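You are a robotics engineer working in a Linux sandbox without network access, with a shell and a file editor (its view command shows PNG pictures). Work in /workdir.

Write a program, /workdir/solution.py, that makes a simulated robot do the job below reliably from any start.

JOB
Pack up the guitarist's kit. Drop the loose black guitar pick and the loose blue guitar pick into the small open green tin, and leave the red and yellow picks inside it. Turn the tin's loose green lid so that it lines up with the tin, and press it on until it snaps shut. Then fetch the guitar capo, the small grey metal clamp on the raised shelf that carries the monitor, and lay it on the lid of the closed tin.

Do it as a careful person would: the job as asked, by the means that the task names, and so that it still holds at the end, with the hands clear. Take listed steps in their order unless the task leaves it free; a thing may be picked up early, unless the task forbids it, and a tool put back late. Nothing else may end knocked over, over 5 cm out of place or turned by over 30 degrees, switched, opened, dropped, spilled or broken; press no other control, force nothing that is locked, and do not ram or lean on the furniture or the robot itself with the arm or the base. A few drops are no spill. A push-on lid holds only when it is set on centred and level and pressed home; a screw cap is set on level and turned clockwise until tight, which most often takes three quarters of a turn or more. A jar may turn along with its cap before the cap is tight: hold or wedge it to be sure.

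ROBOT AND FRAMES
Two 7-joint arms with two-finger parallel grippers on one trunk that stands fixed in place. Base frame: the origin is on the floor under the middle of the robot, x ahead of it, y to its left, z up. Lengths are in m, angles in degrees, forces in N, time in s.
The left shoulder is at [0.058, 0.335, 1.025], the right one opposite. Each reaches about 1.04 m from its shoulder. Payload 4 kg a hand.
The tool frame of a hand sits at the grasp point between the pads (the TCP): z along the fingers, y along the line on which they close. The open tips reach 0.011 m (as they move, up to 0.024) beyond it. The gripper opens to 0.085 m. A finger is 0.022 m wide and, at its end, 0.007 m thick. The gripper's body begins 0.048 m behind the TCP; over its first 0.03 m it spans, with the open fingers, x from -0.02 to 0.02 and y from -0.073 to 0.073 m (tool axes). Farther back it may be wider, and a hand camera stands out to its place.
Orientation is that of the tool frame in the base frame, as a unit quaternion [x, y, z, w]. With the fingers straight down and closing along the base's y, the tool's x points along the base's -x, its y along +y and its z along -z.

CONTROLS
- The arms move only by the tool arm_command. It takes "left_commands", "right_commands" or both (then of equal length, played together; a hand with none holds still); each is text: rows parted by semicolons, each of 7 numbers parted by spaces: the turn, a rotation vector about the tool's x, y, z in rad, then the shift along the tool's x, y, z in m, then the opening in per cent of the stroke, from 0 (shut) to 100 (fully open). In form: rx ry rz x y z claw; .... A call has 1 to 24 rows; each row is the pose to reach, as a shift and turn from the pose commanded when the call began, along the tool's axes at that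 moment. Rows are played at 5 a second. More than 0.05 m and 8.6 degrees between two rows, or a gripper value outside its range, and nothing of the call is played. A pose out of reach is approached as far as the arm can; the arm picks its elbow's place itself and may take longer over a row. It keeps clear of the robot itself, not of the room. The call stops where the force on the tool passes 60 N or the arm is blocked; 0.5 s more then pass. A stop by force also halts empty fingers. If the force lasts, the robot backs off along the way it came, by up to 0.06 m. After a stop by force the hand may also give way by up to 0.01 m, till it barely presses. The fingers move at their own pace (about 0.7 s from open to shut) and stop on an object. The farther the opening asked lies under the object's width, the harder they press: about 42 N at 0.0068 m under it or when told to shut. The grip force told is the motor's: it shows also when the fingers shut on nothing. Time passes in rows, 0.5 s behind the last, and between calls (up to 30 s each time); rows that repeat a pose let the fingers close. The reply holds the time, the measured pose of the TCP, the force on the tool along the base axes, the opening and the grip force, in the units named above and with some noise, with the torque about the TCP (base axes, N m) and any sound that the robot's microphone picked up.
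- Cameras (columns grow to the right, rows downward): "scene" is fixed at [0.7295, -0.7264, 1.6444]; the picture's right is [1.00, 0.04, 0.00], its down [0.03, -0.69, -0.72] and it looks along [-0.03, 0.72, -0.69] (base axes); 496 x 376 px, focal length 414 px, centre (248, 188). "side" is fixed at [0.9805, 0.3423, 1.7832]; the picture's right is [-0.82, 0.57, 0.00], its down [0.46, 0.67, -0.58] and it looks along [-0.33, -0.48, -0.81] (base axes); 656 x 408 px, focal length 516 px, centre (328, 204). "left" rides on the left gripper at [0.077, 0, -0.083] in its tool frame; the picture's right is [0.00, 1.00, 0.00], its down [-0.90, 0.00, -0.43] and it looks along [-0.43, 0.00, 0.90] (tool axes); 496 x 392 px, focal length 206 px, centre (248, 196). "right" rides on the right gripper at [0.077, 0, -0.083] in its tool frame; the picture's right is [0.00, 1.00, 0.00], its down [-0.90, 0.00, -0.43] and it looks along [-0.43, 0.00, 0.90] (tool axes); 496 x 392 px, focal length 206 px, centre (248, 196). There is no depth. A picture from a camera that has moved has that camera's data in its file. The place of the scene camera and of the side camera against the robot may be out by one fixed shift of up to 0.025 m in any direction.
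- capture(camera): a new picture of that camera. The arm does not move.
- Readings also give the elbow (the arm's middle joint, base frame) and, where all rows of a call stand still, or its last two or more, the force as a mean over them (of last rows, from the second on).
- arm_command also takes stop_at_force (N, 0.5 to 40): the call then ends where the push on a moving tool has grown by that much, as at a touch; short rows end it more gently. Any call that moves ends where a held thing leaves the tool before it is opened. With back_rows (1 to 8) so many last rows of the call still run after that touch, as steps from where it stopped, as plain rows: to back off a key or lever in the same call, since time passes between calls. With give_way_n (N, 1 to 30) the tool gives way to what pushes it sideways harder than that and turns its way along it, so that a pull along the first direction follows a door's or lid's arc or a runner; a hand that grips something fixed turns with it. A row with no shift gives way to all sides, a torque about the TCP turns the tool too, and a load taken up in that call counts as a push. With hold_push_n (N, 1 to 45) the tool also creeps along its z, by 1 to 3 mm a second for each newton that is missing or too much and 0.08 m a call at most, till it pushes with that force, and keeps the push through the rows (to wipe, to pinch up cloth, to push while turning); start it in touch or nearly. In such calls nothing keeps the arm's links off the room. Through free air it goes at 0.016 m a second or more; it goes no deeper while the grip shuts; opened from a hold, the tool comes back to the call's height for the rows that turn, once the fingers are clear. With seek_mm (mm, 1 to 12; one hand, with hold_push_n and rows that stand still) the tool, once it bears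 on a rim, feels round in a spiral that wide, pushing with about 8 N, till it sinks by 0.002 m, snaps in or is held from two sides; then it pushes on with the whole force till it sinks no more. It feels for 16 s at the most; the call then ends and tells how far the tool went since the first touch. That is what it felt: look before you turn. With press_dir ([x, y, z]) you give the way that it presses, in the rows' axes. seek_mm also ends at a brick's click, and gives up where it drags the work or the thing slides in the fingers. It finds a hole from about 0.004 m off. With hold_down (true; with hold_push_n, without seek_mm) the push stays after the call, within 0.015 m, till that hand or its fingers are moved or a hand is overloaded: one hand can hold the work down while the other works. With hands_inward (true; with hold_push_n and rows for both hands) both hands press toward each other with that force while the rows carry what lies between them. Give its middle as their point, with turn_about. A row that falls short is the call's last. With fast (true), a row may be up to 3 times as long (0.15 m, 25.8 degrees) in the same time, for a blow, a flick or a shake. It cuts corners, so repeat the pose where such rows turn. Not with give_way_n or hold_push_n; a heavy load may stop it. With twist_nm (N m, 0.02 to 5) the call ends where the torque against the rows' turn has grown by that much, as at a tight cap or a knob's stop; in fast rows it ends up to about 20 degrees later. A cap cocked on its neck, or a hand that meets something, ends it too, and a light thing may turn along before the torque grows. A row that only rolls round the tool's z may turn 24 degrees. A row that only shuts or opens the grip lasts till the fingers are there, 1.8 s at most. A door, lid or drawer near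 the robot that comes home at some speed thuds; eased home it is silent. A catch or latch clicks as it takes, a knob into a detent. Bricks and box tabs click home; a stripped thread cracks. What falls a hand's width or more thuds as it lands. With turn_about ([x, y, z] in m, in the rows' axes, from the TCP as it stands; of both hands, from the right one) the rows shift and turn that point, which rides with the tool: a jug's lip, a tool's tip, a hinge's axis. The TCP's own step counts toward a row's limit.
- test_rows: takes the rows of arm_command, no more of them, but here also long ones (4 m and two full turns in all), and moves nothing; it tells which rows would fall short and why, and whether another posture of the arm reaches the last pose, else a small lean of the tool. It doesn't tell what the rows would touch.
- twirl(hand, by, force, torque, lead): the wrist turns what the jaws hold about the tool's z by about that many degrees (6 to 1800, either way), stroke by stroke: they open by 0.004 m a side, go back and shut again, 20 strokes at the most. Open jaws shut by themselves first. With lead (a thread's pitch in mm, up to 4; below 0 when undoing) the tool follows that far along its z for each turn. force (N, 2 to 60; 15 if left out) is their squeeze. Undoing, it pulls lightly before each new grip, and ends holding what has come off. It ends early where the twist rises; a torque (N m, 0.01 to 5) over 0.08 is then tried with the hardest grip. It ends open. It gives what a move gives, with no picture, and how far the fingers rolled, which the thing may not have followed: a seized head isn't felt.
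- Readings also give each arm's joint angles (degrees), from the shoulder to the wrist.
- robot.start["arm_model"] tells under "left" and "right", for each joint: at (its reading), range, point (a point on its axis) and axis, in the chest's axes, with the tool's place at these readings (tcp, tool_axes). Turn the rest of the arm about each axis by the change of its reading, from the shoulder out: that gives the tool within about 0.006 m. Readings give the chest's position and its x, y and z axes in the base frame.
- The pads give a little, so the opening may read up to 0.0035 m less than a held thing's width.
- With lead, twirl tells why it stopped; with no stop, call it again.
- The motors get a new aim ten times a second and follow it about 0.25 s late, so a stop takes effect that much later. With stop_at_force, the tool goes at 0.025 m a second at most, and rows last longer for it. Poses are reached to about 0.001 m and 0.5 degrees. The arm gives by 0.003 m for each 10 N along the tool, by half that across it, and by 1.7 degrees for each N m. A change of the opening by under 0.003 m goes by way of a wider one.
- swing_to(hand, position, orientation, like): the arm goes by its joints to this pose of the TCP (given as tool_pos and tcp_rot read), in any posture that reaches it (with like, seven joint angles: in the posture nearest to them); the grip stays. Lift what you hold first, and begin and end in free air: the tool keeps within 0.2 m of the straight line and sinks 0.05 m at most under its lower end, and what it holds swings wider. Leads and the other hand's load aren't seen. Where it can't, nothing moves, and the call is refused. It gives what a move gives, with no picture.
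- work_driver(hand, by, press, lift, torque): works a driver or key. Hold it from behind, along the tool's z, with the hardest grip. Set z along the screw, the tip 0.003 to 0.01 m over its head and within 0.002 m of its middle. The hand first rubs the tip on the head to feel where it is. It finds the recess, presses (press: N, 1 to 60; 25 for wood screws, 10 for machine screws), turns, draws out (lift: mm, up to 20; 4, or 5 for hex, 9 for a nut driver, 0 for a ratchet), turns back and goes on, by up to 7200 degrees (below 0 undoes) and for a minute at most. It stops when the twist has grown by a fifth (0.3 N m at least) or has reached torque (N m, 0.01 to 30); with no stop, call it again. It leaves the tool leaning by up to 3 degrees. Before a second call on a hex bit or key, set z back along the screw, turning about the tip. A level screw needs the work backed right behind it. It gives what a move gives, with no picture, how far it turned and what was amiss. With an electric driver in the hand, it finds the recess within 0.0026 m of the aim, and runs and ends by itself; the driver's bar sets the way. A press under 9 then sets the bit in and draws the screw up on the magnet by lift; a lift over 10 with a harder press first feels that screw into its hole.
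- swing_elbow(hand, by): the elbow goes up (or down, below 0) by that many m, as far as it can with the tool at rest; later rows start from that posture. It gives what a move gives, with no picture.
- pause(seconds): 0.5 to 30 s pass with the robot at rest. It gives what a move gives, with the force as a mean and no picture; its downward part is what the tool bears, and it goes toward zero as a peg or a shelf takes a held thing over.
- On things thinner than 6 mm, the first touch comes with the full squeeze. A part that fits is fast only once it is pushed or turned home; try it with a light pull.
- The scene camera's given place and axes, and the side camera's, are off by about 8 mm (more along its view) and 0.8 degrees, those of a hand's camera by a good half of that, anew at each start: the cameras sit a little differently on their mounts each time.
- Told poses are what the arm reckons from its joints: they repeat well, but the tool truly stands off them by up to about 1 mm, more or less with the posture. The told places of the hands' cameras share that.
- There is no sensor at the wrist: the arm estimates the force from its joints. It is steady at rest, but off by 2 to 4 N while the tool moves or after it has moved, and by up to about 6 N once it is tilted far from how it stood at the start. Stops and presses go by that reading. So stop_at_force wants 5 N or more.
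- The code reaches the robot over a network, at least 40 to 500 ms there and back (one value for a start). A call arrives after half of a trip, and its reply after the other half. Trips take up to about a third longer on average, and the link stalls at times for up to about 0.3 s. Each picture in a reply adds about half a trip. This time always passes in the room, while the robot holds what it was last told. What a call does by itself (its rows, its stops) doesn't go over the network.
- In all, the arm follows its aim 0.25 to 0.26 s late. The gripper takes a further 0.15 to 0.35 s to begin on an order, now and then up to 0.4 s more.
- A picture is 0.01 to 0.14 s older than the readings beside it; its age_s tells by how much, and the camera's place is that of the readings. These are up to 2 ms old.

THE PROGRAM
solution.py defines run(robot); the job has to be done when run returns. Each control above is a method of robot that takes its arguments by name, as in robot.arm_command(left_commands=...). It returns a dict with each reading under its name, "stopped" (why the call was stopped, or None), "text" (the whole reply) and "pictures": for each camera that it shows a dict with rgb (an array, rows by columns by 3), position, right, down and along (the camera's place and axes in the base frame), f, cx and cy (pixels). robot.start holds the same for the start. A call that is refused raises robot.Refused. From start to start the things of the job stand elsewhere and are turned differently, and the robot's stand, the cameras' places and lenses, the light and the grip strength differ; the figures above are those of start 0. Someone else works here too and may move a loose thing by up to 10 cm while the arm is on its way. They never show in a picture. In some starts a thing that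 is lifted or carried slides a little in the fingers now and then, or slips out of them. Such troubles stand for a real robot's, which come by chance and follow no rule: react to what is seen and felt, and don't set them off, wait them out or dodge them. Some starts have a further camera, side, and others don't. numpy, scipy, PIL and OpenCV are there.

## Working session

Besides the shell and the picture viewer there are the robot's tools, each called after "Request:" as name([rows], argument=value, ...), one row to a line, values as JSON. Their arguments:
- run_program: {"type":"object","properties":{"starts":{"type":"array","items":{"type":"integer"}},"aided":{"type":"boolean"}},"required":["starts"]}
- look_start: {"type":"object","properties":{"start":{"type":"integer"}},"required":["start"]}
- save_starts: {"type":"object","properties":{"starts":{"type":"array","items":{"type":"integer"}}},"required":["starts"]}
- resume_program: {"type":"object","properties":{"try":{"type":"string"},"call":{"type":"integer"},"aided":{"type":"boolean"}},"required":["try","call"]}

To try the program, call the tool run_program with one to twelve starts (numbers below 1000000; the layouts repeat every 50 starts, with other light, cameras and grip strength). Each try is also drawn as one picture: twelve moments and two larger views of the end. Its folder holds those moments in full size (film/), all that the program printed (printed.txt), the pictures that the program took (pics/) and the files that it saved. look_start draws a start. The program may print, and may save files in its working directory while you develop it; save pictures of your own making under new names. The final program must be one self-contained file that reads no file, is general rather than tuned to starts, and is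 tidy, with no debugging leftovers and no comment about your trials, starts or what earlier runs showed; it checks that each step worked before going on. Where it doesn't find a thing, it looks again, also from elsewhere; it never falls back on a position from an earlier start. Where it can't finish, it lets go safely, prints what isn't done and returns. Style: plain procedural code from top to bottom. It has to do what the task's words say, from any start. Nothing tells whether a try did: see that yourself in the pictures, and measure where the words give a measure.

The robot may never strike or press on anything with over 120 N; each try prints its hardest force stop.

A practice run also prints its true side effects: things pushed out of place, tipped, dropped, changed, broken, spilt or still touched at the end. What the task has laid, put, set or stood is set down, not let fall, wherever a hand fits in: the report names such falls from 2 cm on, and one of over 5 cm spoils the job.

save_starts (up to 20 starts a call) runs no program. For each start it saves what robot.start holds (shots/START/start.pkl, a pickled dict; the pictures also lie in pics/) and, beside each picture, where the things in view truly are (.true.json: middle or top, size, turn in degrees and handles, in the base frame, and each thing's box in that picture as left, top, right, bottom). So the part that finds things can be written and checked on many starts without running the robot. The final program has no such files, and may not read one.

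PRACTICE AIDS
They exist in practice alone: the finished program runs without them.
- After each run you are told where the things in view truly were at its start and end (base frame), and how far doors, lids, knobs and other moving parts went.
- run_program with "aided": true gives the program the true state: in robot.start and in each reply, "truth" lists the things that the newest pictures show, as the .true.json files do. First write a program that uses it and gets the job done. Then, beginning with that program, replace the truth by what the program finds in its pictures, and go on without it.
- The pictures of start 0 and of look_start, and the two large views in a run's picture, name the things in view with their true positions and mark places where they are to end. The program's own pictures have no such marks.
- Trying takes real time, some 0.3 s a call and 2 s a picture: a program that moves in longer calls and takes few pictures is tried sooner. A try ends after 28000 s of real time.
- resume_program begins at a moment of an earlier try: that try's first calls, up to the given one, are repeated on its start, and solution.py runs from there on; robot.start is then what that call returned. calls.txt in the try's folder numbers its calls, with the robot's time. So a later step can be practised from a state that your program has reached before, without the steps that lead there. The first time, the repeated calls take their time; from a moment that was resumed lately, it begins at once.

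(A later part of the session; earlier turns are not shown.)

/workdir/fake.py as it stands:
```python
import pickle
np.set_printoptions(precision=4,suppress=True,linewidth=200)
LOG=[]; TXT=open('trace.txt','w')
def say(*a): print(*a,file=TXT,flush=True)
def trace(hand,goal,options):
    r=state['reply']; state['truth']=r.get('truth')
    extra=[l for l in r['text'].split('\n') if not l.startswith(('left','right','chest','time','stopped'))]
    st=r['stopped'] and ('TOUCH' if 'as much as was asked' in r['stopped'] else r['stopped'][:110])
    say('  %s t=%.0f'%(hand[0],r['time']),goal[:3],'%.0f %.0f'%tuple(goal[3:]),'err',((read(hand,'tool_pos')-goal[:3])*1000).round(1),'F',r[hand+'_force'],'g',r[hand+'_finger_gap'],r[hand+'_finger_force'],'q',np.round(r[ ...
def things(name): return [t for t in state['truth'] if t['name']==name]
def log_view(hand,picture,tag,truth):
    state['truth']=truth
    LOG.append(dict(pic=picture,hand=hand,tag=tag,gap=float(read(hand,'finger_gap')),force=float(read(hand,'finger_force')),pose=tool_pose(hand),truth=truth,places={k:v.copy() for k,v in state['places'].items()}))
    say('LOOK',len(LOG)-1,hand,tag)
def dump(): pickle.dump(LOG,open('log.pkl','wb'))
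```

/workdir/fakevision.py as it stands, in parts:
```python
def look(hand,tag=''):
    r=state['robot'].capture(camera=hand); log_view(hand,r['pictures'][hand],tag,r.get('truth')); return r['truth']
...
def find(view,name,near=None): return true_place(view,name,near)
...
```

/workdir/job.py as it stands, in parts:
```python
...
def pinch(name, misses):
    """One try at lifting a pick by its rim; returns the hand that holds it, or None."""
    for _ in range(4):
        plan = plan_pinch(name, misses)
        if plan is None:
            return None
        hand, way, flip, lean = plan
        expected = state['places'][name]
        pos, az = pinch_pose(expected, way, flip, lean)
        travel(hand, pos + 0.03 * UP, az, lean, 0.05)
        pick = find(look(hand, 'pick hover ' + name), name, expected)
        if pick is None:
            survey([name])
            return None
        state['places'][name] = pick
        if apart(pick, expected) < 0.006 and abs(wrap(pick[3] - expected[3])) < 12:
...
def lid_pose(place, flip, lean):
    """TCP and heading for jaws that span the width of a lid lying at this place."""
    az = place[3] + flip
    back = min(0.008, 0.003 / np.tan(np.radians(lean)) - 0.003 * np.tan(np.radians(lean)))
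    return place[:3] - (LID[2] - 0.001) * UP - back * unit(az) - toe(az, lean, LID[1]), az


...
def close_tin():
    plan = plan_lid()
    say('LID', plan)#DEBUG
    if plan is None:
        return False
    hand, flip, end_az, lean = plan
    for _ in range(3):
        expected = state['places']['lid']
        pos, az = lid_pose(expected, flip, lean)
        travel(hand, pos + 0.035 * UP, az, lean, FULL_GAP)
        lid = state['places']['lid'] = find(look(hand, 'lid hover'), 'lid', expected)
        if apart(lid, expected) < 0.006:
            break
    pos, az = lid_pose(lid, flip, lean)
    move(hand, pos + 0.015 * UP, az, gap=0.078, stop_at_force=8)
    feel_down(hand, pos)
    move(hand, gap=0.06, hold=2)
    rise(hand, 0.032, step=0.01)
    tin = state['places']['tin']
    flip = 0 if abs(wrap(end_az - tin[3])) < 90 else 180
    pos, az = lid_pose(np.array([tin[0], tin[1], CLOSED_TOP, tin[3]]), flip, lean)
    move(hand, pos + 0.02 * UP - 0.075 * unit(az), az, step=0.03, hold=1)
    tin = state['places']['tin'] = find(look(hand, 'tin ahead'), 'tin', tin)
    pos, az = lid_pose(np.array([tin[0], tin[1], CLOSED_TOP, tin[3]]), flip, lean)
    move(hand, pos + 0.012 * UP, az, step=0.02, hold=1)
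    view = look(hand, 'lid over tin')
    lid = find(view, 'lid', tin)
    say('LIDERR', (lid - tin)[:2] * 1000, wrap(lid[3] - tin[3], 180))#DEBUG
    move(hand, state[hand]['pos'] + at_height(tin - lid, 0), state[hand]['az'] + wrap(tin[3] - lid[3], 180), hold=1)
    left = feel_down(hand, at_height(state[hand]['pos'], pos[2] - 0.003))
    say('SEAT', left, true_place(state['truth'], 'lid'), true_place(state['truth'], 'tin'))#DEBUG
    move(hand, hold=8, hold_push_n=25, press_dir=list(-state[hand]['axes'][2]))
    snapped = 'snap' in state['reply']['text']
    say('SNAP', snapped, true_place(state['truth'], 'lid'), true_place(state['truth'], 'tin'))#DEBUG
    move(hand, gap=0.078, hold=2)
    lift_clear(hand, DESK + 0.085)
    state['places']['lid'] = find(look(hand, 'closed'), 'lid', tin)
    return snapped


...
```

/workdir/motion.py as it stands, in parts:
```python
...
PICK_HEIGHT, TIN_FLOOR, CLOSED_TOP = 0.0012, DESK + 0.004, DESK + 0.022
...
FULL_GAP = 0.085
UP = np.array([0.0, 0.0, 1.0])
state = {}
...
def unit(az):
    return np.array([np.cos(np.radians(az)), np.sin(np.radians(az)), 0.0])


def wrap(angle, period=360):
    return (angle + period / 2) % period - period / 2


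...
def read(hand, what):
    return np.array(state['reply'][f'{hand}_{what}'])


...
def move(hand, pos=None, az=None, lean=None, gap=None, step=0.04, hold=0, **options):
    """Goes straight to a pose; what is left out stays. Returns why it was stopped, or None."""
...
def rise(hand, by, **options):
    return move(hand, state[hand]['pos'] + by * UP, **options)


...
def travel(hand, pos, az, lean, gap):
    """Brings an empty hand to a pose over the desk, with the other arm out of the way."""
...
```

```bash
cd /workdir; grep RES runs/015_start0/trace.txt | sed 's/  */ /g'
```

```text
RES 2 0 0 [ 0.546 0.092 0.855 -86. ] [ 0.544 0.092 0.84 94. ] tilt 0 | -7.8 | -8.0 [ 0.545 0.09 0.848 -86. ] [ 0.544 0.091 0.844 94. ] tilt 0 [1. 0.6 8.9] 17 None ['the left tool went since the first touch: [-0.0014, -0.0008, -0.0001]']
RES -2.5 0 0 [ 0.54 0.09 0.852 -86. ] [ 0.542 0.091 0.84 94. ] tilt 0 | -7.9 | -13.5 [ 0.541 0.088 0.842 -87. ] [ 0.541 0.088 0.84 93. ] tilt 0 [-0.3 -0.1 0.9] 5 stopped in row 2 (left hand): it sank and bears again, or is held from two sides; the commanded pose is now the measured one ['the left tool went since the first touch: [0.0005, -0.0019, -0.0054]', 'heard: snap']
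```

```bash
cd /workdir; python3 - <<'E'
s=open('job.py').read()
a=s.index("    move(hand, hold=8, hold_push_n=25"); b=s.index("    say('SNAP'")
s=s[:a]+"""    for _ in range(6):
        rise(hand, -0.003, hold=1)
        snapped = 'snap' in state['reply']['text']
        if snapped:
            break
"""+s[b:]
s=s.replace("""    hand, flip, end_az, lean = plan
""","""    hand, flip, end_az, lean = plan
    tin = state['places']['tin']
    pos, az = lid_pose(np.array([tin[0], tin[1], CLOSED_TOP, tin[3]]), 0 if abs(wrap(end_az - tin[3])) < 90 else 180, lean)
    travel(hand, pos + 0.018 * UP, az, lean, FULL_GAP)
    state['places']['tin'] = find(look(hand, 'tin centred'), 'tin', tin)
""")
s=s.replace("pos + 0.02 * UP - 0.075 * unit(az)","pos + 0.025 * UP - 0.075 * unit(az)")
s=s.replace("""    if plan is None:
        return False
""","""    if plan is None:
        state['places']['lid'] = state['places']['tin']
        return False
""")
open('job.py','w').write(s)
E
cat motion.py fake.py fakevision.py job.py > solution.py
```

```text
(no output)
```

Request:
run_program(starts=[53,57,61,66,71,77,82,86], aided=true)

```text
start 53: the program ran to its end; ended at 124 s after 87 calls; force stops 0; side effects: none; picture: runs/016_start53/film.png
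truly, at the start (base frame, m): guitar pick middle [0.754, 0.016, 0.821], turned -174.0 degrees; pick tin middle [0.737, -0.06, 0.83], turned 130.0 degrees; guitar pick middle [0.657, 0.281, 0.821], turned 22.0 degrees; guitar capo middle [0.988, -0.358, 0.987], turned -93.0 degrees; tin lid middle [0.63, 0.15, 0.824], turned -90.0 degrees
truly, at the end (base frame, m): guitar pick middle [0.745, 0.016, 0.821], turned -140.0 degrees; pick tin middle [0.738, -0.059, 0.83], turned 130.0 degrees; guitar pick middle [0.737, -0.059, 0.826], turned -31.0 degrees; guitar capo middle [0.749, -0.057, 0.856], turned -83.0 degrees; tin lid middle [0.741, -0.059, 0.843], turned -50.0 degrees; gel wrist rest middle [0.596, -0.66, 0.828]; menu key middle [0.71, -0.382, 0.827], slid to -0.0 (shut 0.0, open 0.002); second alt key middle [0.71, -0.359, 0.827], slid to -0.0 (shut 0.0, open 0.002); second shift key middle [0.728, -0.414, 0.827], slid to -0.0 (shut 0.0, open 0.002); slash key middle [0.728, -0.38, 0.827], slid to -0.0 (shut 0.0, open 0.002); dot key middle [0.728, -0.361, 0.827], slid to -0.0 (shut 0.0, open 0.002); instant print middle [0.825, 0.422, 0.981], turned -86.0 degrees; comma key middle [0.728, -0.343, 0.827], slid to -0.0 (shut 0.0, open 0.002); space key middle [0.71, -0.293, 0.827], slid to -0.0 (shut 0.0, open 0.002); quote key middle [0.746, -0.389, 0.827], slid to -0.0 (shut 0.0, open 0.002); letter m key middle [0.728, -0.325, 0.827], slid to -0.0 (shut 0.0, open 0.002)
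truly, parts that move: back arrow key slides from 0 (shut) to 2 (open) mm: -0 at the start, -0 to -0 on the way, -0 at the end; second ctrl key slides from 0 (shut) to 2 (open) mm: -0 at the start, -0 to -0 on the way, -0 at the end; down arrow key slides from 0 (shut) to 2 (open) mm: -0 at the start, -0 to -0 on the way, -0 at the end; forward arrow key slides from 0 (shut) to 2 (open) mm: -0 at the start, -0 to -0 on the way, -0 at the end; second fn key slides from 0 (shut) to 2 (open) mm: -0 at the start, -0 to -0 on the way, -0 at the end; menu key slides from 0 (shut) to 2 (open) mm: -0 at the start, -0 to -0 on the way, -0 at the end; keypad zero key slides from 0 (shut) to 2 (open) mm: -0 at the start, -0 to -0 on the way, -0 at the end; second alt key slides from 0 (shut) to 2 (open) mm: -0 at the start, -0 to -0 on the way, -0 at the end

start 57: the program ran to its end; ended at 114 s after 82 calls; force stops 0; side effects: none; picture: runs/016_start57/film.png
truly, at the start (base frame, m): guitar pick middle [0.763, 0.049, 0.821], turned -61.0 degrees; pick tin middle [0.663, 0.051, 0.83], turned 29.0 degrees; guitar pick middle [0.514, 0.121, 0.821], turned -16.0 degrees; guitar capo middle [0.988, -0.258, 0.987], turned -93.0 degrees; tin lid middle [0.63, 0.25, 0.824], turned -90.0 degrees
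truly, at the end (base frame, m): guitar pick middle [0.666, 0.05, 0.826], turned -22.0 degrees; pick tin middle [0.666, 0.051, 0.83], turned 30.0 degrees; guitar pick middle [0.667, 0.051, 0.827], turned -24.0 degrees; guitar capo middle [0.671, 0.057, 0.852], turned -60.0 degrees; tin lid middle [0.666, 0.051, 0.838], turned -150.0 degrees; gel wrist rest middle [0.596, -0.56, 0.828]; pop filter middle [0.378, -0.815, 1.02], turned to -0.0 degrees (shut 0.0, open -60.0); keypad dot key middle [0.71, -0.449, 0.827], slid to -0.0 (shut 0.0, open 0.002); keypad zero key middle [0.71, -0.422, 0.827], slid to -0.0 (shut 0.0, open 0.002); forward arrow key middle [0.71, -0.39, 0.827], slid to -0.0 (shut 0.0, open 0.002); keypad enter key middle [0.719, -0.467, 0.827], slid to -0.0 (shut 0.0, open 0.002); down arrow key middle [0.71, -0.371, 0.827], slid to -0.0 (shut 0.0, open 0.002); back arrow key middle [0.71, -0.353, 0.827], slid to -0.0 (shut 0.0, open 0.002); keypad three key middle [0.728, -0.449, 0.827], slid to -0.0 (shut 0.0, open 0.002); keypad two key middle [0.728, -0.431, 0.827], slid to -0.0 (shut 0.0, open 0.002); keypad one key middle [0.728, -0.412, 0.827], slid to -0.0 (shut 0.0, open 0.002)
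truly, parts that move: pop filter turns from 0 (shut) to -60 (open) degrees: -0 at the start, -0 to -0 on the way, -0 at the end; keypad dot key slides from 0 (shut) to 2 (open) mm: -0 at the start, -0 to -0 on the way, -0 at the end; keypad zero key slides from 0 (shut) to 2 (open) mm: -0 at the start, -0 to -0 on the way, -0 at the end; forward arrow key slides from 0 (shut) to 2 (open) mm: -0 at the start, -0 to -0 on the way, -0 at the end; down arrow key slides from 0 (shut) to 2 (open) mm: -0 at the start, -0 to -0 on the way, -0 at the end; keypad enter key slides from 0 (shut) to 2 (open) mm: -0 at the start, -0 to -0 on the way, -0 at the end; back arrow key slides from 0 (shut) to 2 (open) mm: -0 at the start, -0 to -0 on the way, -0 at the end; keypad three key slides from 0 (shut) to 2 (open) mm: -0 at the start, -0 to -0 on the way, -0 at the end

start 61: the program ran to its end; ended at 141 s after 93 calls; force stops 0; side effects: none; picture: runs/016_start61/film.png
truly, at the start (base frame, m): guitar pick middle [0.813, -0.052, 0.821], turned 179.0 degrees; pick tin middle [0.709, 0.066, 0.83], turned -5.0 degrees; guitar pick middle [0.609, 0.137, 0.821], turned 23.0 degrees; guitar capo middle [0.988, -0.308, 0.987], turned -93.0 degrees; tin lid middle [0.63, 0.2, 0.824], turned -90.0 degrees
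truly, at the end (base frame, m): guitar pick middle [0.712, 0.065, 0.826], turned -149.0 degrees; pick tin middle [0.71, 0.064, 0.83], turned -5.0 degrees; guitar pick middle [0.713, 0.064, 0.827], turned 33.0 degrees; guitar capo middle [0.716, 0.067, 0.852], turned -70.0 degrees; tin lid middle [0.71, 0.064, 0.838], turned 175.0 degrees; gel wrist rest middle [0.596, -0.61, 0.828]; pop filter middle [0.378, -0.865, 1.02], turned to -0.0 degrees (shut 0.0, open -60.0); keypad zero key middle [0.71, -0.472, 0.827], slid to -0.0 (shut 0.0, open 0.002); forward arrow key middle [0.71, -0.44, 0.827], slid to -0.0 (shut 0.0, open 0.002); down arrow key middle [0.71, -0.421, 0.827], slid to -0.0 (shut 0.0, open 0.002); keypad dot key middle [0.71, -0.499, 0.827], slid to -0.0 (shut 0.0, open 0.002); back arrow key middle [0.71, -0.403, 0.827], slid to -0.0 (shut 0.0, open 0.002); second ctrl key middle [0.71, -0.376, 0.827], slid to -0.0 (shut 0.0, open 0.002); keypad enter key middle [0.719, -0.517, 0.827], slid to -0.0 (shut 0.0, open 0.002); second fn key middle [0.71, -0.353, 0.827], slid to -0.0 (shut 0.0, open 0.002); keypad one key middle [0.728, -0.462, 0.827], slid to -0.0 (shut 0.0, open 0.002)
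truly, parts that move: forward arrow key slides from 0 (shut) to 2 (open) mm: -0 at the start, -0 to -0 on the way, -0 at the end; keypad zero key slides from 0 (shut) to 2 (open) mm: -0 at the start, -0 to -0 on the way, -0 at the end; down arrow key slides from 0 (shut) to 2 (open) mm: -0 at the start, -0 to -0 on the way, -0 at the end; back arrow key slides from 0 (shut) to 2 (open) mm: -0 at the start, -0 to -0 on the way, -0 at the end; keypad dot key slides from 0 (shut) to 2 (open) mm: -0 at the start, -0 to -0 on the way, -0 at the end; second ctrl key slides from 0 (shut) to 2 (open) mm: -0 at the start, -0 to -0 on the way, -0 at the end; pop filter turns from 0 (shut) to -60 (open) degrees: -0 at the start, -0 to -0 on the way, -0 at the end; second fn key slides from 0 (shut) to 2 (open) mm: -0 at the start, -0 to -0 on the way, -0 at the end

start 66: the program ran to its end; ended at 115 s after 81 calls; force stops 0; side effects: none; picture: runs/016_start66/film.png
truly, at the start (base frame, m): guitar pick middle [0.775, 0.161, 0.821], turned 131.0 degrees; pick tin middle [0.532, 0.055, 0.83], turned 51.0 degrees; guitar pick middle [0.726, 0.378, 0.821], turned 156.0 degrees; guitar capo middle [0.988, -0.308, 0.987], turned -93.0 degrees; tin lid middle [0.63, 0.2, 0.824], turned -90.0 degrees; guitar pick middle [0.518, 0.068, 0.825], turned 141.0 degrees; guitar pick middle [0.546, 0.046, 0.825], turned 141.0 degrees
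truly, at the end (base frame, m): guitar pick middle [0.535, 0.053, 0.825], turned 150.0 degrees; pick tin middle [0.533, 0.054, 0.83], turned 51.0 degrees; guitar pick middle [0.533, 0.056, 0.826], turned 150.0 degrees; guitar capo middle [0.536, 0.061, 0.852], turned -41.0 degrees; tin lid middle [0.533, 0.054, 0.838], turned -129.0 degrees; gel wrist rest middle [0.596, -0.61, 0.828]; keypad zero key middle [0.71, -0.472, 0.827], slid to -0.0 (shut 0.0, open 0.002); forward arrow key middle [0.71, -0.44, 0.827], slid to -0.0 (shut 0.0, open 0.002); pop filter middle [0.378, -0.865, 1.02], turned to -0.0 degrees (shut 0.0, open -60.0); down arrow key middle [0.71, -0.421, 0.827], slid to -0.0 (shut 0.0, open 0.002); keypad dot key middle [0.71, -0.499, 0.827], slid to -0.0 (shut 0.0, open 0.002); back arrow key middle [0.71, -0.403, 0.827], slid to -0.0 (shut 0.0, open 0.002); second ctrl key middle [0.71, -0.376, 0.827], slid to -0.0 (shut 0.0, open 0.002); keypad enter key middle [0.719, -0.517, 0.827], slid to -0.0 (shut 0.0, open 0.002); second fn key middle [0.71, -0.353, 0.827], slid to -0.0 (shut 0.0, open 0.002); menu key middle [0.71, -0.332, 0.827], slid to -0.0 (shut 0.0, open 0.002)
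truly, parts that move: down arrow key slides from 0 (shut) to 2 (open) mm: -0 at the start, -0 to -0 on the way, -0 at the end; keypad zero key slides from 0 (shut) to 2 (open) mm: -0 at the start, -0 to -0 on the way, -0 at the end; back arrow key slides from 0 (shut) to 2 (open) mm: -0 at the start, -0 to -0 on the way, -0 at the end; second ctrl key slides from 0 (shut) to 2 (open) mm: -0 at the start, -0 to -0 on the way, -0 at the end; second fn key slides from 0 (shut) to 2 (open) mm: -0 at the start, -0 to -0 on the way, -0 at the end; pop filter turns from 0 (shut) to -60 (open) degrees: -0 at the start, -0 to -0 on the way, -0 at the end; keypad enter key slides from 0 (shut) to 2 (open) mm: -0 at the start, -0 to -0 on the way, -0 at the end; up arrow key slides from 0 (shut) to 2 (open) mm: -0 at the start, -0 to -0 on the way, -0 at the end

start 71: the program ran to its end; ended at 156 s after 87 calls; force stops 0; side effects: none; picture: runs/016_start71/film.png
truly, at the start (base frame, m): guitar pick middle [0.813, -0.043, 0.821], turned -146.0 degrees; pick tin middle [0.734, 0.078, 0.83], turned -112.0 degrees; guitar pick middle [0.888, 0.33, 0.821], turned 3.0 degrees; guitar capo middle [0.988, -0.308, 0.987], turned -93.0 degrees; tin lid middle [0.63, 0.2, 0.824], turned -90.0 degrees; alt key middle [0.71, -0.177, 0.827], slid to -0.0 (shut 0.0, open 0.002); fn key middle [0.71, -0.154, 0.827], slid to -0.0 (shut 0.0, open 0.002); ctrl key middle [0.71, -0.128, 0.827], slid to -0.0 (shut 0.0, open 0.002); space key middle [0.71, -0.243, 0.827], slid to -0.0 (shut 0.0, open 0.002); letter x key middle [0.728, -0.183, 0.827], slid to -0.0 (shut 0.0, open 0.002); letter z key middle [0.728, -0.165, 0.827], slid to -0.0 (shut 0.0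, open 0.002); letter c key middle [0.728, -0.202, 0.827], slid to -0.0 (shut 0.0, open 0.002)
truly, at the end (base frame, m): guitar pick middle [0.736, 0.079, 0.826], turned -148.0 degrees; pick tin middle [0.735, 0.077, 0.83], turned -112.0 degrees; guitar pick middle [0.736, 0.077, 0.827], turned -21.0 degrees; guitar capo middle [0.736, 0.084, 0.852], turned -44.0 degrees; tin lid middle [0.735, 0.077, 0.838], turned -112.0 degrees; gel wrist rest middle [0.596, -0.61, 0.828]; pop filter middle [0.378, -0.865, 1.02], turned to -0.0 degrees (shut 0.0, open -60.0); keypad zero key middle [0.71, -0.472, 0.827], slid to -0.0 (shut 0.0, open 0.002); keypad enter key middle [0.719, -0.517, 0.827], slid to -0.0 (shut 0.0, open 0.002); second shift key middle [0.728, -0.364, 0.827], slid to -0.0 (shut 0.0, open 0.002); instant print middle [0.825, 0.472, 0.981], turned -86.0 degrees; enter key middle [0.746, -0.369, 0.827], slid to -0.0 (shut 0.0, open 0.002)
truly, parts that move: alt key slides from 0 (shut) to 2 (open) mm: -0 at the start, -0 to -0 on the way, -0 at the end; fn key slides from 0 (shut) to 2 (open) mm: -0 at the start, -0 to -0 on the way, -0 at the end; ctrl key slides from 0 (shut) to 2 (open) mm: -0 at the start, -0 to -0 on the way, -0 at the end; space key slides from 0 (shut) to 2 (open) mm: -0 at the start, -0 to -0 on the way, -0 at the end; letter x key slides from 0 (shut) to 2 (open) mm: -0 at the start, -0 to -0 on the way, -0 at the end; letter z key slides from 0 (shut) to 2 (open) mm: -0 at the start, -0 to -0 on the way, -0 at the end; letter c key slides from 0 (shut) to 2 (open) mm: -0 at the start, -0 to -0 on the way, -0 at the end; keypad zero key slides from 0 (shut) to 2 (open) mm: -0 at the start, -0 to -0 on the way, -0 at the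 end

start 77: the program ran to its end; ended at 118 s after 83 calls; force stops 0; side effects: none; picture: runs/016_start77/film.png
truly, at the start (base frame, m): guitar pick middle [0.808, -0.057, 0.821], turned -62.0 degrees; pick tin middle [0.634, 0.3, 0.83], turned -125.0 degrees; guitar pick middle [0.54, 0.082, 0.821], turned 88.0 degrees; guitar capo middle [0.988, -0.308, 0.987], turned -93.0 degrees; tin lid middle [0.63, 0.2, 0.824], turned -90.0 degrees; pop filter middle [0.378, -0.865, 1.02], turned to -0.0 degrees (shut 0.0, open -60.0); guitar pick middle [0.619, 0.308, 0.825], turned -35.0 degrees
truly, at the end (base frame, m): guitar pick middle [0.634, 0.301, 0.825], turned -3.0 degrees; pick tin middle [0.636, 0.302, 0.83], turned -124.0 degrees; guitar pick middle [0.634, 0.303, 0.827], turned 178.0 degrees; guitar capo middle [0.637, 0.306, 0.852], turned -35.0 degrees; tin lid middle [0.636, 0.302, 0.838], turned -124.0 degrees; gel wrist rest middle [0.596, -0.609, 0.828]; guitar pick middle [0.621, 0.31, 0.825], turned -34.0 degrees; guitar pick middle [0.65, 0.29, 0.825], turned -34.0 degrees; pop filter middle [0.378, -0.865, 1.02], turned to -0.0 degrees (shut 0.0, open -60.0); second fn key middle [0.71, -0.353, 0.827], slid to -0.0 (shut 0.0, open 0.002); menu key middle [0.71, -0.332, 0.827], slid to -0.0 (shut 0.0, open 0.002); second shift key middle [0.728, -0.364, 0.827], slid to -0.0 (shut 0.0, open 0.002); second alt key middle [0.71, -0.309, 0.827], slid to -0.0 (shut 0.0, open 0.002); instant print middle [0.825, 0.472, 0.981], turned -86.0 degrees; slash key middle [0.728, -0.33, 0.827], slid to -0.0 (shut 0.0, open 0.002); enter key middle [0.747, -0.369, 0.827], slid to -0.0 (shut 0.0, open 0.002)
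truly, parts that move: pop filter turns from 0 (shut) to -60 (open) degrees: -0 at the start, -0 to -0 on the way, -0 at the end; keypad zero key slides from 0 (shut) to 2 (open) mm: -0 at the start, -0 to -0 on the way, -0 at the end; back arrow key slides from 0 (shut) to 2 (open) mm: -0 at the start, -0 to -0 on the way, -0 at the end; second ctrl key slides from 0 (shut) to 2 (open) mm: -0 at the start, -0 to -0 on the way, -0 at the end; keypad enter key slides from 0 (shut) to 2 (open) mm: -0 at the start, -0 to -0 on the way, -0 at the end; second fn key slides from 0 (shut) to 2 (open) mm: -0 at the start, -0 to -0 on the way, -0 at the end; up arrow key slides from 0 (shut) to 2 (open) mm: -0 at the start, -0 to -0 on the way, -0 at the end; menu key slides from 0 (shut) to 2 (open) mm: -0 at the start, -0 to -0 on the way, -0 at the end

start 82: the program ran to its end; ended at 166 s after 86 calls; force stops 0; side effects: none; picture: runs/016_start82/film.png
truly, at the start (base frame, m): guitar pick middle [0.792, 0.025, 0.821], turned -164.0 degrees; pick tin middle [0.784, 0.123, 0.83], turned 22.0 degrees; guitar pick middle [0.55, 0.373, 0.821], turned -163.0 degrees; guitar capo middle [0.988, -0.258, 0.987], turned -93.0 degrees; tin lid middle [0.63, 0.25, 0.824], turned -90.0 degrees
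truly, at the end (base frame, m): guitar pick middle [0.787, 0.122, 0.826], turned -146.0 degrees; pick tin middle [0.787, 0.123, 0.83], turned 23.0 degrees; guitar pick middle [0.788, 0.123, 0.827], turned 165.0 degrees; guitar capo middle [0.784, 0.124, 0.852], turned -61.0 degrees; tin lid middle [0.787, 0.123, 0.838], turned -157.0 degrees; gel wrist rest middle [0.596, -0.559, 0.828]; pop filter middle [0.378, -0.815, 1.02], turned to -0.0 degrees (shut 0.0, open -60.0); keypad zero key middle [0.71, -0.421, 0.827], slid to -0.0 (shut 0.0, open 0.002); keypad enter key middle [0.719, -0.467, 0.827], slid to -0.0 (shut 0.0, open 0.002); second ctrl key middle [0.71, -0.325, 0.827], slid to -0.0 (shut 0.0, open 0.002); second fn key middle [0.71, -0.303, 0.827], slid to -0.0 (shut 0.0, open 0.002); instant print middle [0.825, 0.522, 0.981], turned -86.0 degrees; menu key middle [0.71, -0.282, 0.827], slid to -0.0 (shut 0.0, open 0.002)
truly, parts that move: pop filter turns from 0 (shut) to -60 (open) degrees: -0 at the start, -0 to -0 on the way, -0 at the end; keypad zero key slides from 0 (shut) to 2 (open) mm: -0 at the start, -0 to -0 on the way, -0 at the end; forward arrow key slides from 0 (shut) to 2 (open) mm: -0 at the start, -0 to -0 on the way, -0 at the end; down arrow key slides from 0 (shut) to 2 (open) mm: -0 at the start, -0 to -0 on the way, -0 at the end; keypad enter key slides from 0 (shut) to 2 (open) mm: -0 at the start, -0 to -0 on the way, -0 at the end; back arrow key slides from 0 (shut) to 2 (open) mm: -0 at the start, -0 to -0 on the way, -0 at the end; keypad two key slides from 0 (shut) to 2 (open) mm: -0 at the start, -0 to -0 on the way, -0 at the end; keypad one key slides from 0 (shut) to 2 (open) mm: -0 at the start, -0 to -0 on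 the way, -0 at the end

start 86: the program ran to its end; ended at 131 s after 87 calls; force stops 0; side effects: none; picture: runs/016_start86/film.png
truly, at the start (base frame, m): guitar pick middle [0.617, 0.154, 0.821], turned -124.0 degrees; pick tin middle [0.771, 0.192, 0.83], turned 101.0 degrees; guitar pick middle [0.646, 0.321, 0.821], turned -31.0 degrees; guitar capo middle [0.988, -0.258, 0.987], turned -93.0 degrees; tin lid middle [0.63, 0.25, 0.824], turned -90.0 degrees; ctrl key middle [0.71, -0.078, 0.827], slid to -0.0 (shut 0.0, open 0.002); fn key middle [0.71, -0.104, 0.827], slid to -0.0 (shut 0.0, open 0.002); alt key middle [0.71, -0.127, 0.827], slid to -0.0 (shut 0.0, open 0.002); shift key middle [0.728, -0.085, 0.827], slid to -0.0 (shut 0.0, open 0.002); letter z key middle [0.728, -0.115, 0.827], slid to -0.0 (shut 0.0, open 0.002); letter x key middle [0.728, -0.133, 0.827], slid to -0.0 (shut 0.0, open 0.002); letter c key middle [0.728, -0.152, 0.827], slid to -0.0 (shut 0.0, open 0.002); space key middle [0.71, -0.193, 0.827], slid to -0.0 (shut 0.0, open 0.002); caps key middle [0.747, -0.081, 0.827], slid to -0.0 (shut 0.0, open 0.002); letter a key middle [0.747, -0.106, 0.827], slid to -0.0 (shut 0.0, open 0.002); letter v key middle [0.728, -0.17, 0.827], slid to -0.0 (shut 0.0, open 0.002)
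truly, at the end (base frame, m): guitar pick middle [0.772, 0.192, 0.825], turned -144.0 degrees; pick tin middle [0.772, 0.192, 0.83], turned 101.0 degrees; guitar pick middle [0.774, 0.192, 0.826], turned -11.0 degrees; guitar capo middle [0.774, 0.196, 0.853], turned -40.0 degrees; tin lid middle [0.772, 0.192, 0.839], turned -79.0 degrees; gel wrist rest middle [0.596, -0.56, 0.828]; pop filter middle [0.378, -0.815, 1.02], turned to -0.0 degrees (shut 0.0, open -60.0); instant print middle [0.825, 0.522, 0.981], turned -86.0 degrees
truly, parts that move: ctrl key slides from 0 (shut) to 2 (open) mm: -0 at the start, -0 to -0 on the way, -0 at the end; fn key slides from 0 (shut) to 2 (open) mm: -0 at the start, -0 to -0 on the way, -0 at the end; alt key slides from 0 (shut) to 2 (open) mm: -0 at the start, -0 to -0 on the way, -0 at the end; shift key slides from 0 (shut) to 2 (open) mm: -0 at the start, -0 to -0 on the way, -0 at the end; letter z key slides from 0 (shut) to 2 (open) mm: -0 at the start, -0 to -0 on the way, -0 at the end; letter x key slides from 0 (shut) to 2 (open) mm: -0 at the start, -0 to -0 on the way, -0 at the end; letter c key slides from 0 (shut) to 2 (open) mm: -0 at the start, -0 to -0 on the way, -0 at the end; space key slides from 0 (shut) to 2 (open) mm: -0 at the start, -0 to -0 on the way, -0 at the end
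```

```bash
cd /workdir; for r in runs/016*; do echo $r: $(grep -h -v '^  \|LOOK\|DONE' $r/trace.txt | sed -e 's/np.float64//g; s/\(0\.[0-9]\{4\}\)[0-9]*/\1/g; s/\[[^]]*\] \[[^]]*\]//' | tr -d "'()"); grep -h 'stopped in\|heard' $r/trace.txt | grep -v snap | cut -c1-60,130-260; done; grep -A14 'PINCH black' runs/016_start53/trace.txt | cut -c1-200 | head -20;  grep -A9 'SEAT' runs/016_start86/trace.txt | cut -c1-200
```

```text
runs/016_start53: PINCH black right, 1, -90, 29 True PINCH blue left, 0, 90, 17 True LID right, 0, 400.0, 17 LIDERR [0. 3.] 0.0 SEAT 0.0116 SNAP False LAY 0.0093
runs/016_start57: PINCH black left, 0, 90, 17 True PINCH blue left, 0, 90, 17 True LID left, 0, 300.0, 12 LIDERR [ 1. -1.] 0.0 SEAT 0.0043 SNAP True LAY 0.0047
runs/016_start61: PINCH black right, 0, -90, 23 True PINCH blue right, 0, 90, 35 False PINCH blue right, 0, 90, 35 True LID left, 0, 265.0, 12 LIDERR [1. 1.] 0.0 SEAT 0.0044 SNAP True LAY 0.0045
runs/016_start66: PINCH black left, 0, -90, 17 True PINCH blue left, 0, -90, 42 True LID left, 0, 321.0, 12 LIDERR [0. 0.] 0.0 SEAT 0.0043 SNAP True LAY 0.0068
runs/016_start71: PINCH black right, 0, -90, 23 True PINCH blue left, 0, 90, 29 True LID left, 0, -22.0, 12 LIDERR [0. 0.] 0.0 SEAT 0.0048 SNAP True LAY 0.0047
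runs/016_start77: PINCH black left, 0, 90, 35 True PINCH blue left, 0, -90, 17 True LID left, 0, -35.0, 12 LIDERR [0. 0.] 0.0 SEAT 0.0042 SNAP True LAY 0.0061
runs/016_start82: PINCH black right, 0, -90, 29 True PINCH blue left, 0, -90, 17 True LID left, 0, 292.0, 22 LIDERR [-1. 0.] 0.0 SEAT 0.0048 SNAP True LAY 0.0182
runs/016_start86: PINCH black right, 0, -90, 17 True PINCH blue left, 0, 90, 17 True LID left, 0, 371.0, 12 LIDERR [0. 0.] 0.0 SEAT 0.0079 SNAP False LAY 0.0053
PINCH black ('right', 1, -90, 29) True
  r t=33 [0.7561 0.0069 0.8768] 72 29 err [-0.6  0.5  0.2] F [-0.3, 2.6, 0.8] g 0.0205 2.0 q [ 14  62  -7  41 -20  61  63]   
  r t=35 [ 0.7352 -0.0607  0.8782] 22 29 err [-0.7  0.6  0.1] F [1.4, 0.0, -3.9] g 0.0191 0.0 q [ 30  48  16  74 -22  32  16]   
  r t=36 [ 0.7352 -0.0607  0.8782] 22 29 err [-0.6  0.7  0.3] F [1.9, -0.6, -2.8] g 0.0271 0.1 q [ 30  48  16  74 -22  32  16]   
  r t=37 [ 0.7352 -0.0607  0.895 ] 22 29 err [-0.7  0.6 -0.6] F [1.3, 1.7, -2.0] g 0.0271 0.1 q [ 30  46  17  73 -22  34  16]   
  r t=39 [ 0.7352 -0.0607  0.895 ] 22 29 err [-0.2  0.2 -0.2] F [1.1, 0.6, -0.6] g 0.0699 0.1 q [ 30  46  16  74 -22  34  16]   
LOOK 5 right dropped black
  r t=40 [ 0.7352 -0.0607  0.9   ] 22 29 err [-0.7 -0.1  0.9] F [-0.3, 1.8, -2.5] g 0.0699 0.0 q [ 30  46  17  73 -22  34  16]   
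  r t=43 [ 0.4  -0.46  1.1 ] 0 15 err [-0.3  0.3  1.5] F [0.2, 1.7, -0.3] g 0.0699 0.1 q [ 13  -5  37 102  -4  68  25]   
  l t=46 [0.6595 0.282  0.89  ] 22 17 err [1.3 1.  1.3] F [0.9, 0.7, 1.6] g 0.0504 0.1 q [ 20  38  18  85  -4  43 -26]   
  l t=47 [0.6595 0.282  0.8752] 22 17 err [1.2 0.9 0.9] F [0.1, 0.2, 0.5] g 0.0504 0.1 q [ 19  40  18  86  -5  40 -26]   
LOOK 6 left pick hover blue
  l t=48 [0.6595 0.282  0.8602] 22 17 err [0.9 0.5 0.5] F [0.2, 1.1, 0.6] g 0.0324 0.1 q [ 19  41  17  87  -5  38 -26]   {'stop_at_force': 8}
  l t=50 [0.6595 0.282  0.8402] 22 17 err [1.  0.3 4.9] F [0.0, 1.8, 1.9] g 0.0324 0.9 q [ 19  42  17  88  -5  36 -26] TOUCH  {'stop_at_force': 5}
  l t=51 [0.6605 0.2823 0.8436] 22 17 err [0.  1.3 2.1] F [-3.0, 1.4, 3.8] g 0.0248 2.8 q [ 19  42  17  88  -5  36 -26]   
SEAT 0.007905735163911465 [ 0.771  0.192  0.843 11.   ] [  0.771   0.192   0.84  191.   ]
  l t=90 [0.7708 0.1915 0.8558] 11 12 err [0.4 0.1 2.9] F [1.3, -1.5, 3.1] g 0.0661 14.7 q [ 21  60  24  46 -18  66 -15]   
  l t=90 [0.7708 0.1915 0.8528] 11 12 err [0.5 0.  5.8] F [2.1, -2.3, 6.5] g 0.0661 15.4 q [ 21  60  24  46 -18  65 -15]   
  l t=92 [0.7708 0.1915 0.8498] 11 12 err [ 0.8 -0.1  8.3] F [-0.4, 0.3, 10.0] g 0.0661 15.4 q [ 21  60  24  47 -18  65 -15]   
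  l t=92 [0.7708 0.1915 0.8468] 11 12 err [1.3 0.  7.9] F [0.4, -0.5, 8.1] g 0.0661 15.3 q [ 21  60  24  47 -18  64 -15]   
  l t=93 [0.7708 0.1915 0.8438] 11 12 err [ 1.9 -0.1  9.2] F [0.6, -0.3, 9.8] g 0.0661 15.0 q [ 21  60  24  48 -18  64 -15]   
  l t=94 [0.7708 0.1915 0.8408] 11 12 err [2.1 0.1 8.5] F [0.5, -0.2, 9.4] g 0.0661 14.6 q [ 21  60  24  48 -18  63 -15]   
SNAP False [ 0.772  0.191  0.844 11.   ] [  0.772   0.191   0.84  191.   ]
  l t=97 [0.7708 0.1915 0.8408] 11 12 err [1.9 0.2 9.4] F [-0.1, -1.7, 1.2] g 0.0783 0.1 q [ 21  60  24  48 -18  63 -15]   
  l t=98 [0.7708 0.1915 0.905 ] 11 12 err [-1.   0.6  0.2] F [-0.3, -2.0, -0.3] g 0.0783 0.1 q [ 20  58  24  42 -17  71 -16]   
```

```bash
cd /workdir; ls; wc -l motion.py job.py fake.py fakevision.py; cat motion.py
```

```text
aid.py
data.py
e1.py
e2.py
e3.py
e4.py
e5.py
e6.py
e7.py
e8.py
e9.py
fake.py
fakevision.py
job.py
lib0.py
lib1.py
lib2.py
log.sh
mont.py
motion.py
pics
res.sh
runs
shots
show.py
solution.py
start0
tab.py
tab2.py
tab3.py
truth.py
v
  177 motion.py
  245 job.py
   15 fake.py
   18 fakevision.py
  455 total
"""Packs the guitarist's kit: two picks into the tin, the lid pressed on, the capo laid on top."""
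import cv2
import numpy as np
from scipy.spatial.transform import Rotation

# A thing's place is [x, y, z of its top, heading of its long axis]; metres and degrees.
DESK, SHELF = 0.82, 0.975
TIN = np.array([0.082, 0.062, 0.020])
LID = np.array([0.086, 0.066, 0.008])
BAR = np.array([0.070, 0.015, 0.016])
PICK_HEIGHT, TIN_FLOOR, CLOSED_TOP = 0.0012, DESK + 0.004, DESK + 0.022
CAPO_MIDDLE = 0.018
# Ways to pinch a pick by its rim: turn from its axis, width, middle (toward the tip, to the left).
PINCHES = ((0, 0.0254, 0, 0), (66.3, 0.021, -0.00615, -0.00115), (-66.3, 0.021, -0.00615, 0.00115))
# Tall furniture round the work area (place, length and width): the rack with the shelf, the drawer unit.
FURNITURE = [(np.array([1.125, 0, SHELF, 0]), (0.40, 2.0)), (np.array([0.975, 0.63, 0.985, 0]), (0.40, 0.50))]

SHOULDER = {'left': np.array([0.058, 0.335, 1.025]), 'right': np.array([0.058, -0.335, 1.025])}
WRIST_REACH = 0.712
FULL_GAP = 0.085
UP = np.array([0.0, 0.0, 1.0])

state = {}


# ---------------------------------------------------------------- geometry

def unit(az):
    return np.array([np.cos(np.radians(az)), np.sin(np.radians(az)), 0.0])


def wrap(angle, period=360):
    return (angle + period / 2) % period - period / 2


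def apart(a, b):
    return np.hypot(a[0] - b[0], a[1] - b[1])


def at_height(place, z):
    return np.array([place[0], place[1], z])


def bearing(hand, pos):
    return np.degrees(np.arctan2(pos[1] - SHOULDER[hand][1], pos[0] - SHOULDER[hand][0]))


def frame(az, lean):
    """Tool axes with the fingers leaning toward heading az, the camera on top and the jaws level."""
    z = unit(az) * np.sin(np.radians(lean)) - UP * np.cos(np.radians(lean))
    y = unit(az - 90)
    return np.column_stack([np.cross(y, z), y, z])


def tip_length(gap):
    """How far the fingertips stand out beyond the TCP; they move on an arc."""
    return np.sqrt(0.0572 ** 2 - (gap / 2 - 0.005) ** 2) - 0.0329


def toe(az, lean, gap):
    """From the TCP to the middle between the two lowest corners of the fingertips."""
    return frame(az, lean) @ [-0.011, 0, tip_length(gap)]


def reachable(hand, pos, az, lean):
    wrist = pos - 0.31 * frame(az, lean)[:, 2]
    return np.linalg.norm(wrist - SHOULDER[hand]) < WRIST_REACH and abs(wrap(az - bearing(hand, pos))) < 140


def hand_points(gap):
    """Points on the outside of fingers, gripper, camera and wrist, in the tool frame."""
    points = []
    for back, outs, half in ((0, (0, 0.008), 0.011), (0.008, (0, 0.008), 0.011), (0.017, (0, 0.015), 0.0135),
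                             (0.028, (0, 0.018), 0.0135), (0.039, (0, 0.014, 0.028), 0.02), (0.052, (0, 0.016, 0.033), 0.02)):
        points += [(x, side * (gap / 2 + out), tip_length(gap) - back) for x in (-half, 0, half) for out in outs for side in (-1, 1)]
    points += [(x, y, -0.05) for x in (-0.02, 0.02) for y in np.linspace(-0.07, 0.07, 7)]
    points += [(x, y, z) for x, z in ((0.096, -0.072), (0.108, -0.095)) for y in (-0.022, 0.022)]
    points += [(0.08, y, z) for y in (-0.045, 0.045) for z in (-0.14, -0.18)]
    points += [0.047 * unit(a) + z * UP for a in range(0, 360, 45) for z in (-0.09, -0.14, -0.19, -0.24)]
    return np.array(points)


def clearance(pos, az, lean, gap, boxes):
    """Least distance between the hand and upright boxes; negative inside one."""
    points = pos + hand_points(gap) @ frame(az, lean).T
    least = 1.0
    for place, size in boxes:
        rel = points - place[:3]
        out = np.column_stack([abs(rel @ unit(place[3])) - size[0] / 2, abs(rel @ unit(place[3] + 90)) - size[1] / 2, rel[:, 2]])
        least = min(least, (np.linalg.norm(np.maximum(out, 0), axis=1) + np.minimum(out.max(axis=1), 0)).min())
    return least


def crowding(pos, az, lean, gap, but):
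    """Cost of coming near the furniture or any known thing except the one named."""
    sizes = {'tin': TIN, 'lid': LID, 'black': (0.024, 0.02), 'blue': (0.024, 0.02)}
    things = [(place, sizes[name]) for name, place in state['places'].items() if name != but]
    return (max(0, 0.004 - clearance(pos, az, lean, gap, things)) * 1000
            + max(0, 0.015 - clearance(pos, az, lean, gap, FURNITURE)) * 200)


# ---------------------------------------------------------------- arms

def read(hand, what):
    return np.array(state['reply'][f'{hand}_{what}'])


def tool_pose(hand):
    return read(hand, 'tool_pos'), Rotation.from_quat(read(hand, 'tcp_rot')).as_matrix()


def adopt_measured_pose(hand):
    pos, axes = tool_pose(hand)
    az = np.degrees(np.arctan2(axes[0, 1], -axes[1, 1]))
    lean = np.degrees(np.arctan2(axes[:, 2] @ unit(az), -axes[2, 2]))
    state[hand].update(pos=pos, axes=axes, lean=lean, az=bearing(hand, pos) + wrap(az - bearing(hand, pos)))


def move(hand, pos=None, az=None, lean=None, gap=None, step=0.04, hold=0, **options):
    """Goes straight to a pose; what is left out stays. Returns why it was stopped, or None."""
    arm = state[hand]
    start = np.array([*arm['pos'], arm['az'], arm['lean']])
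    goal = np.array([*(arm['pos'] if pos is None else pos), arm['az'] if az is None else az, arm['lean'] if lean is None else lean])
    goal[3] = bearing(hand, goal) + wrap(goal[3] - bearing(hand, goal))
    arm['gap'] = arm['gap'] if gap is None else gap
    change = goal - start
    count = int(np.ceil(max(0.5, np.linalg.norm(change[:3]) / step, np.linalg.norm(change[3:]) / 7.5)))
    way = [start + change * min(1, (i + 1) / count) for i in range(count + hold)]
    for first in range(0, len(way), 24):
        part = way[first:first + 24]
        rows = [[*Rotation.from_matrix(arm['axes'].T @ frame(*pose[3:])).as_rotvec(),
                 *(arm['axes'].T @ (pose[:3] - arm['pos'])), min(100, arm['gap'] / 0.000851)] for pose in part]
        text = ';'.join(' '.join(f'{value:.5f}' for value in row) for row in rows)
        state['reply'] = state['robot'].arm_command(**{f'{hand}_commands': text}, **options)
        trace(hand, goal, options)#DEBUG
        if state['reply']['stopped'] or 'hold_push_n' in options:
            adopt_measured_pose(hand)
            return state['reply']['stopped']
        arm.update(pos=part[-1][:3], az=part[-1][3], lean=part[-1][4], axes=frame(*part[-1][3:]))
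    return None


def rise(hand, by, **options):
    return move(hand, state[hand]['pos'] + by * UP, **options)


def lift_clear(hand, z):
    """Raises an empty hand to at least this height."""
    for _ in range(2):
        if state[hand]['pos'][2] < z - 0.002:
            move(hand, at_height(state[hand]['pos'], z))


def feel_down(hand, pos, **options):
    """Sinks slowly toward pos until it touches; returns how far above pos it ended."""
    move(hand, pos, step=0.003, stop_at_force=5, **options)
    return read(hand, 'tool_pos')[2] - pos[2]


def park(hand):
    if not state[hand]['parked']:
        lift_clear(hand, DESK + 0.08)
        move(hand, [0.40, 0.46 if hand == 'left' else -0.46, 1.10], 0, 15)
        state[hand]['parked'] = True


def travel(hand, pos, az, lean, gap):
    """Brings an empty hand to a pose over the desk, with the other arm out of the way."""
    park('right' if hand == 'left' else 'left')
    arm = state[hand]
    arm['parked'] = False
    if apart(arm['pos'], pos) > 0.03 or abs(wrap(arm['az'] - az)) > 25:
        lift_clear(hand, DESK + 0.07)
        if pos[2] < DESK + 0.07:
            move(hand, at_height(pos, DESK + 0.07), az, lean, gap)
    move(hand, pos, az, lean, gap, hold=1)
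```

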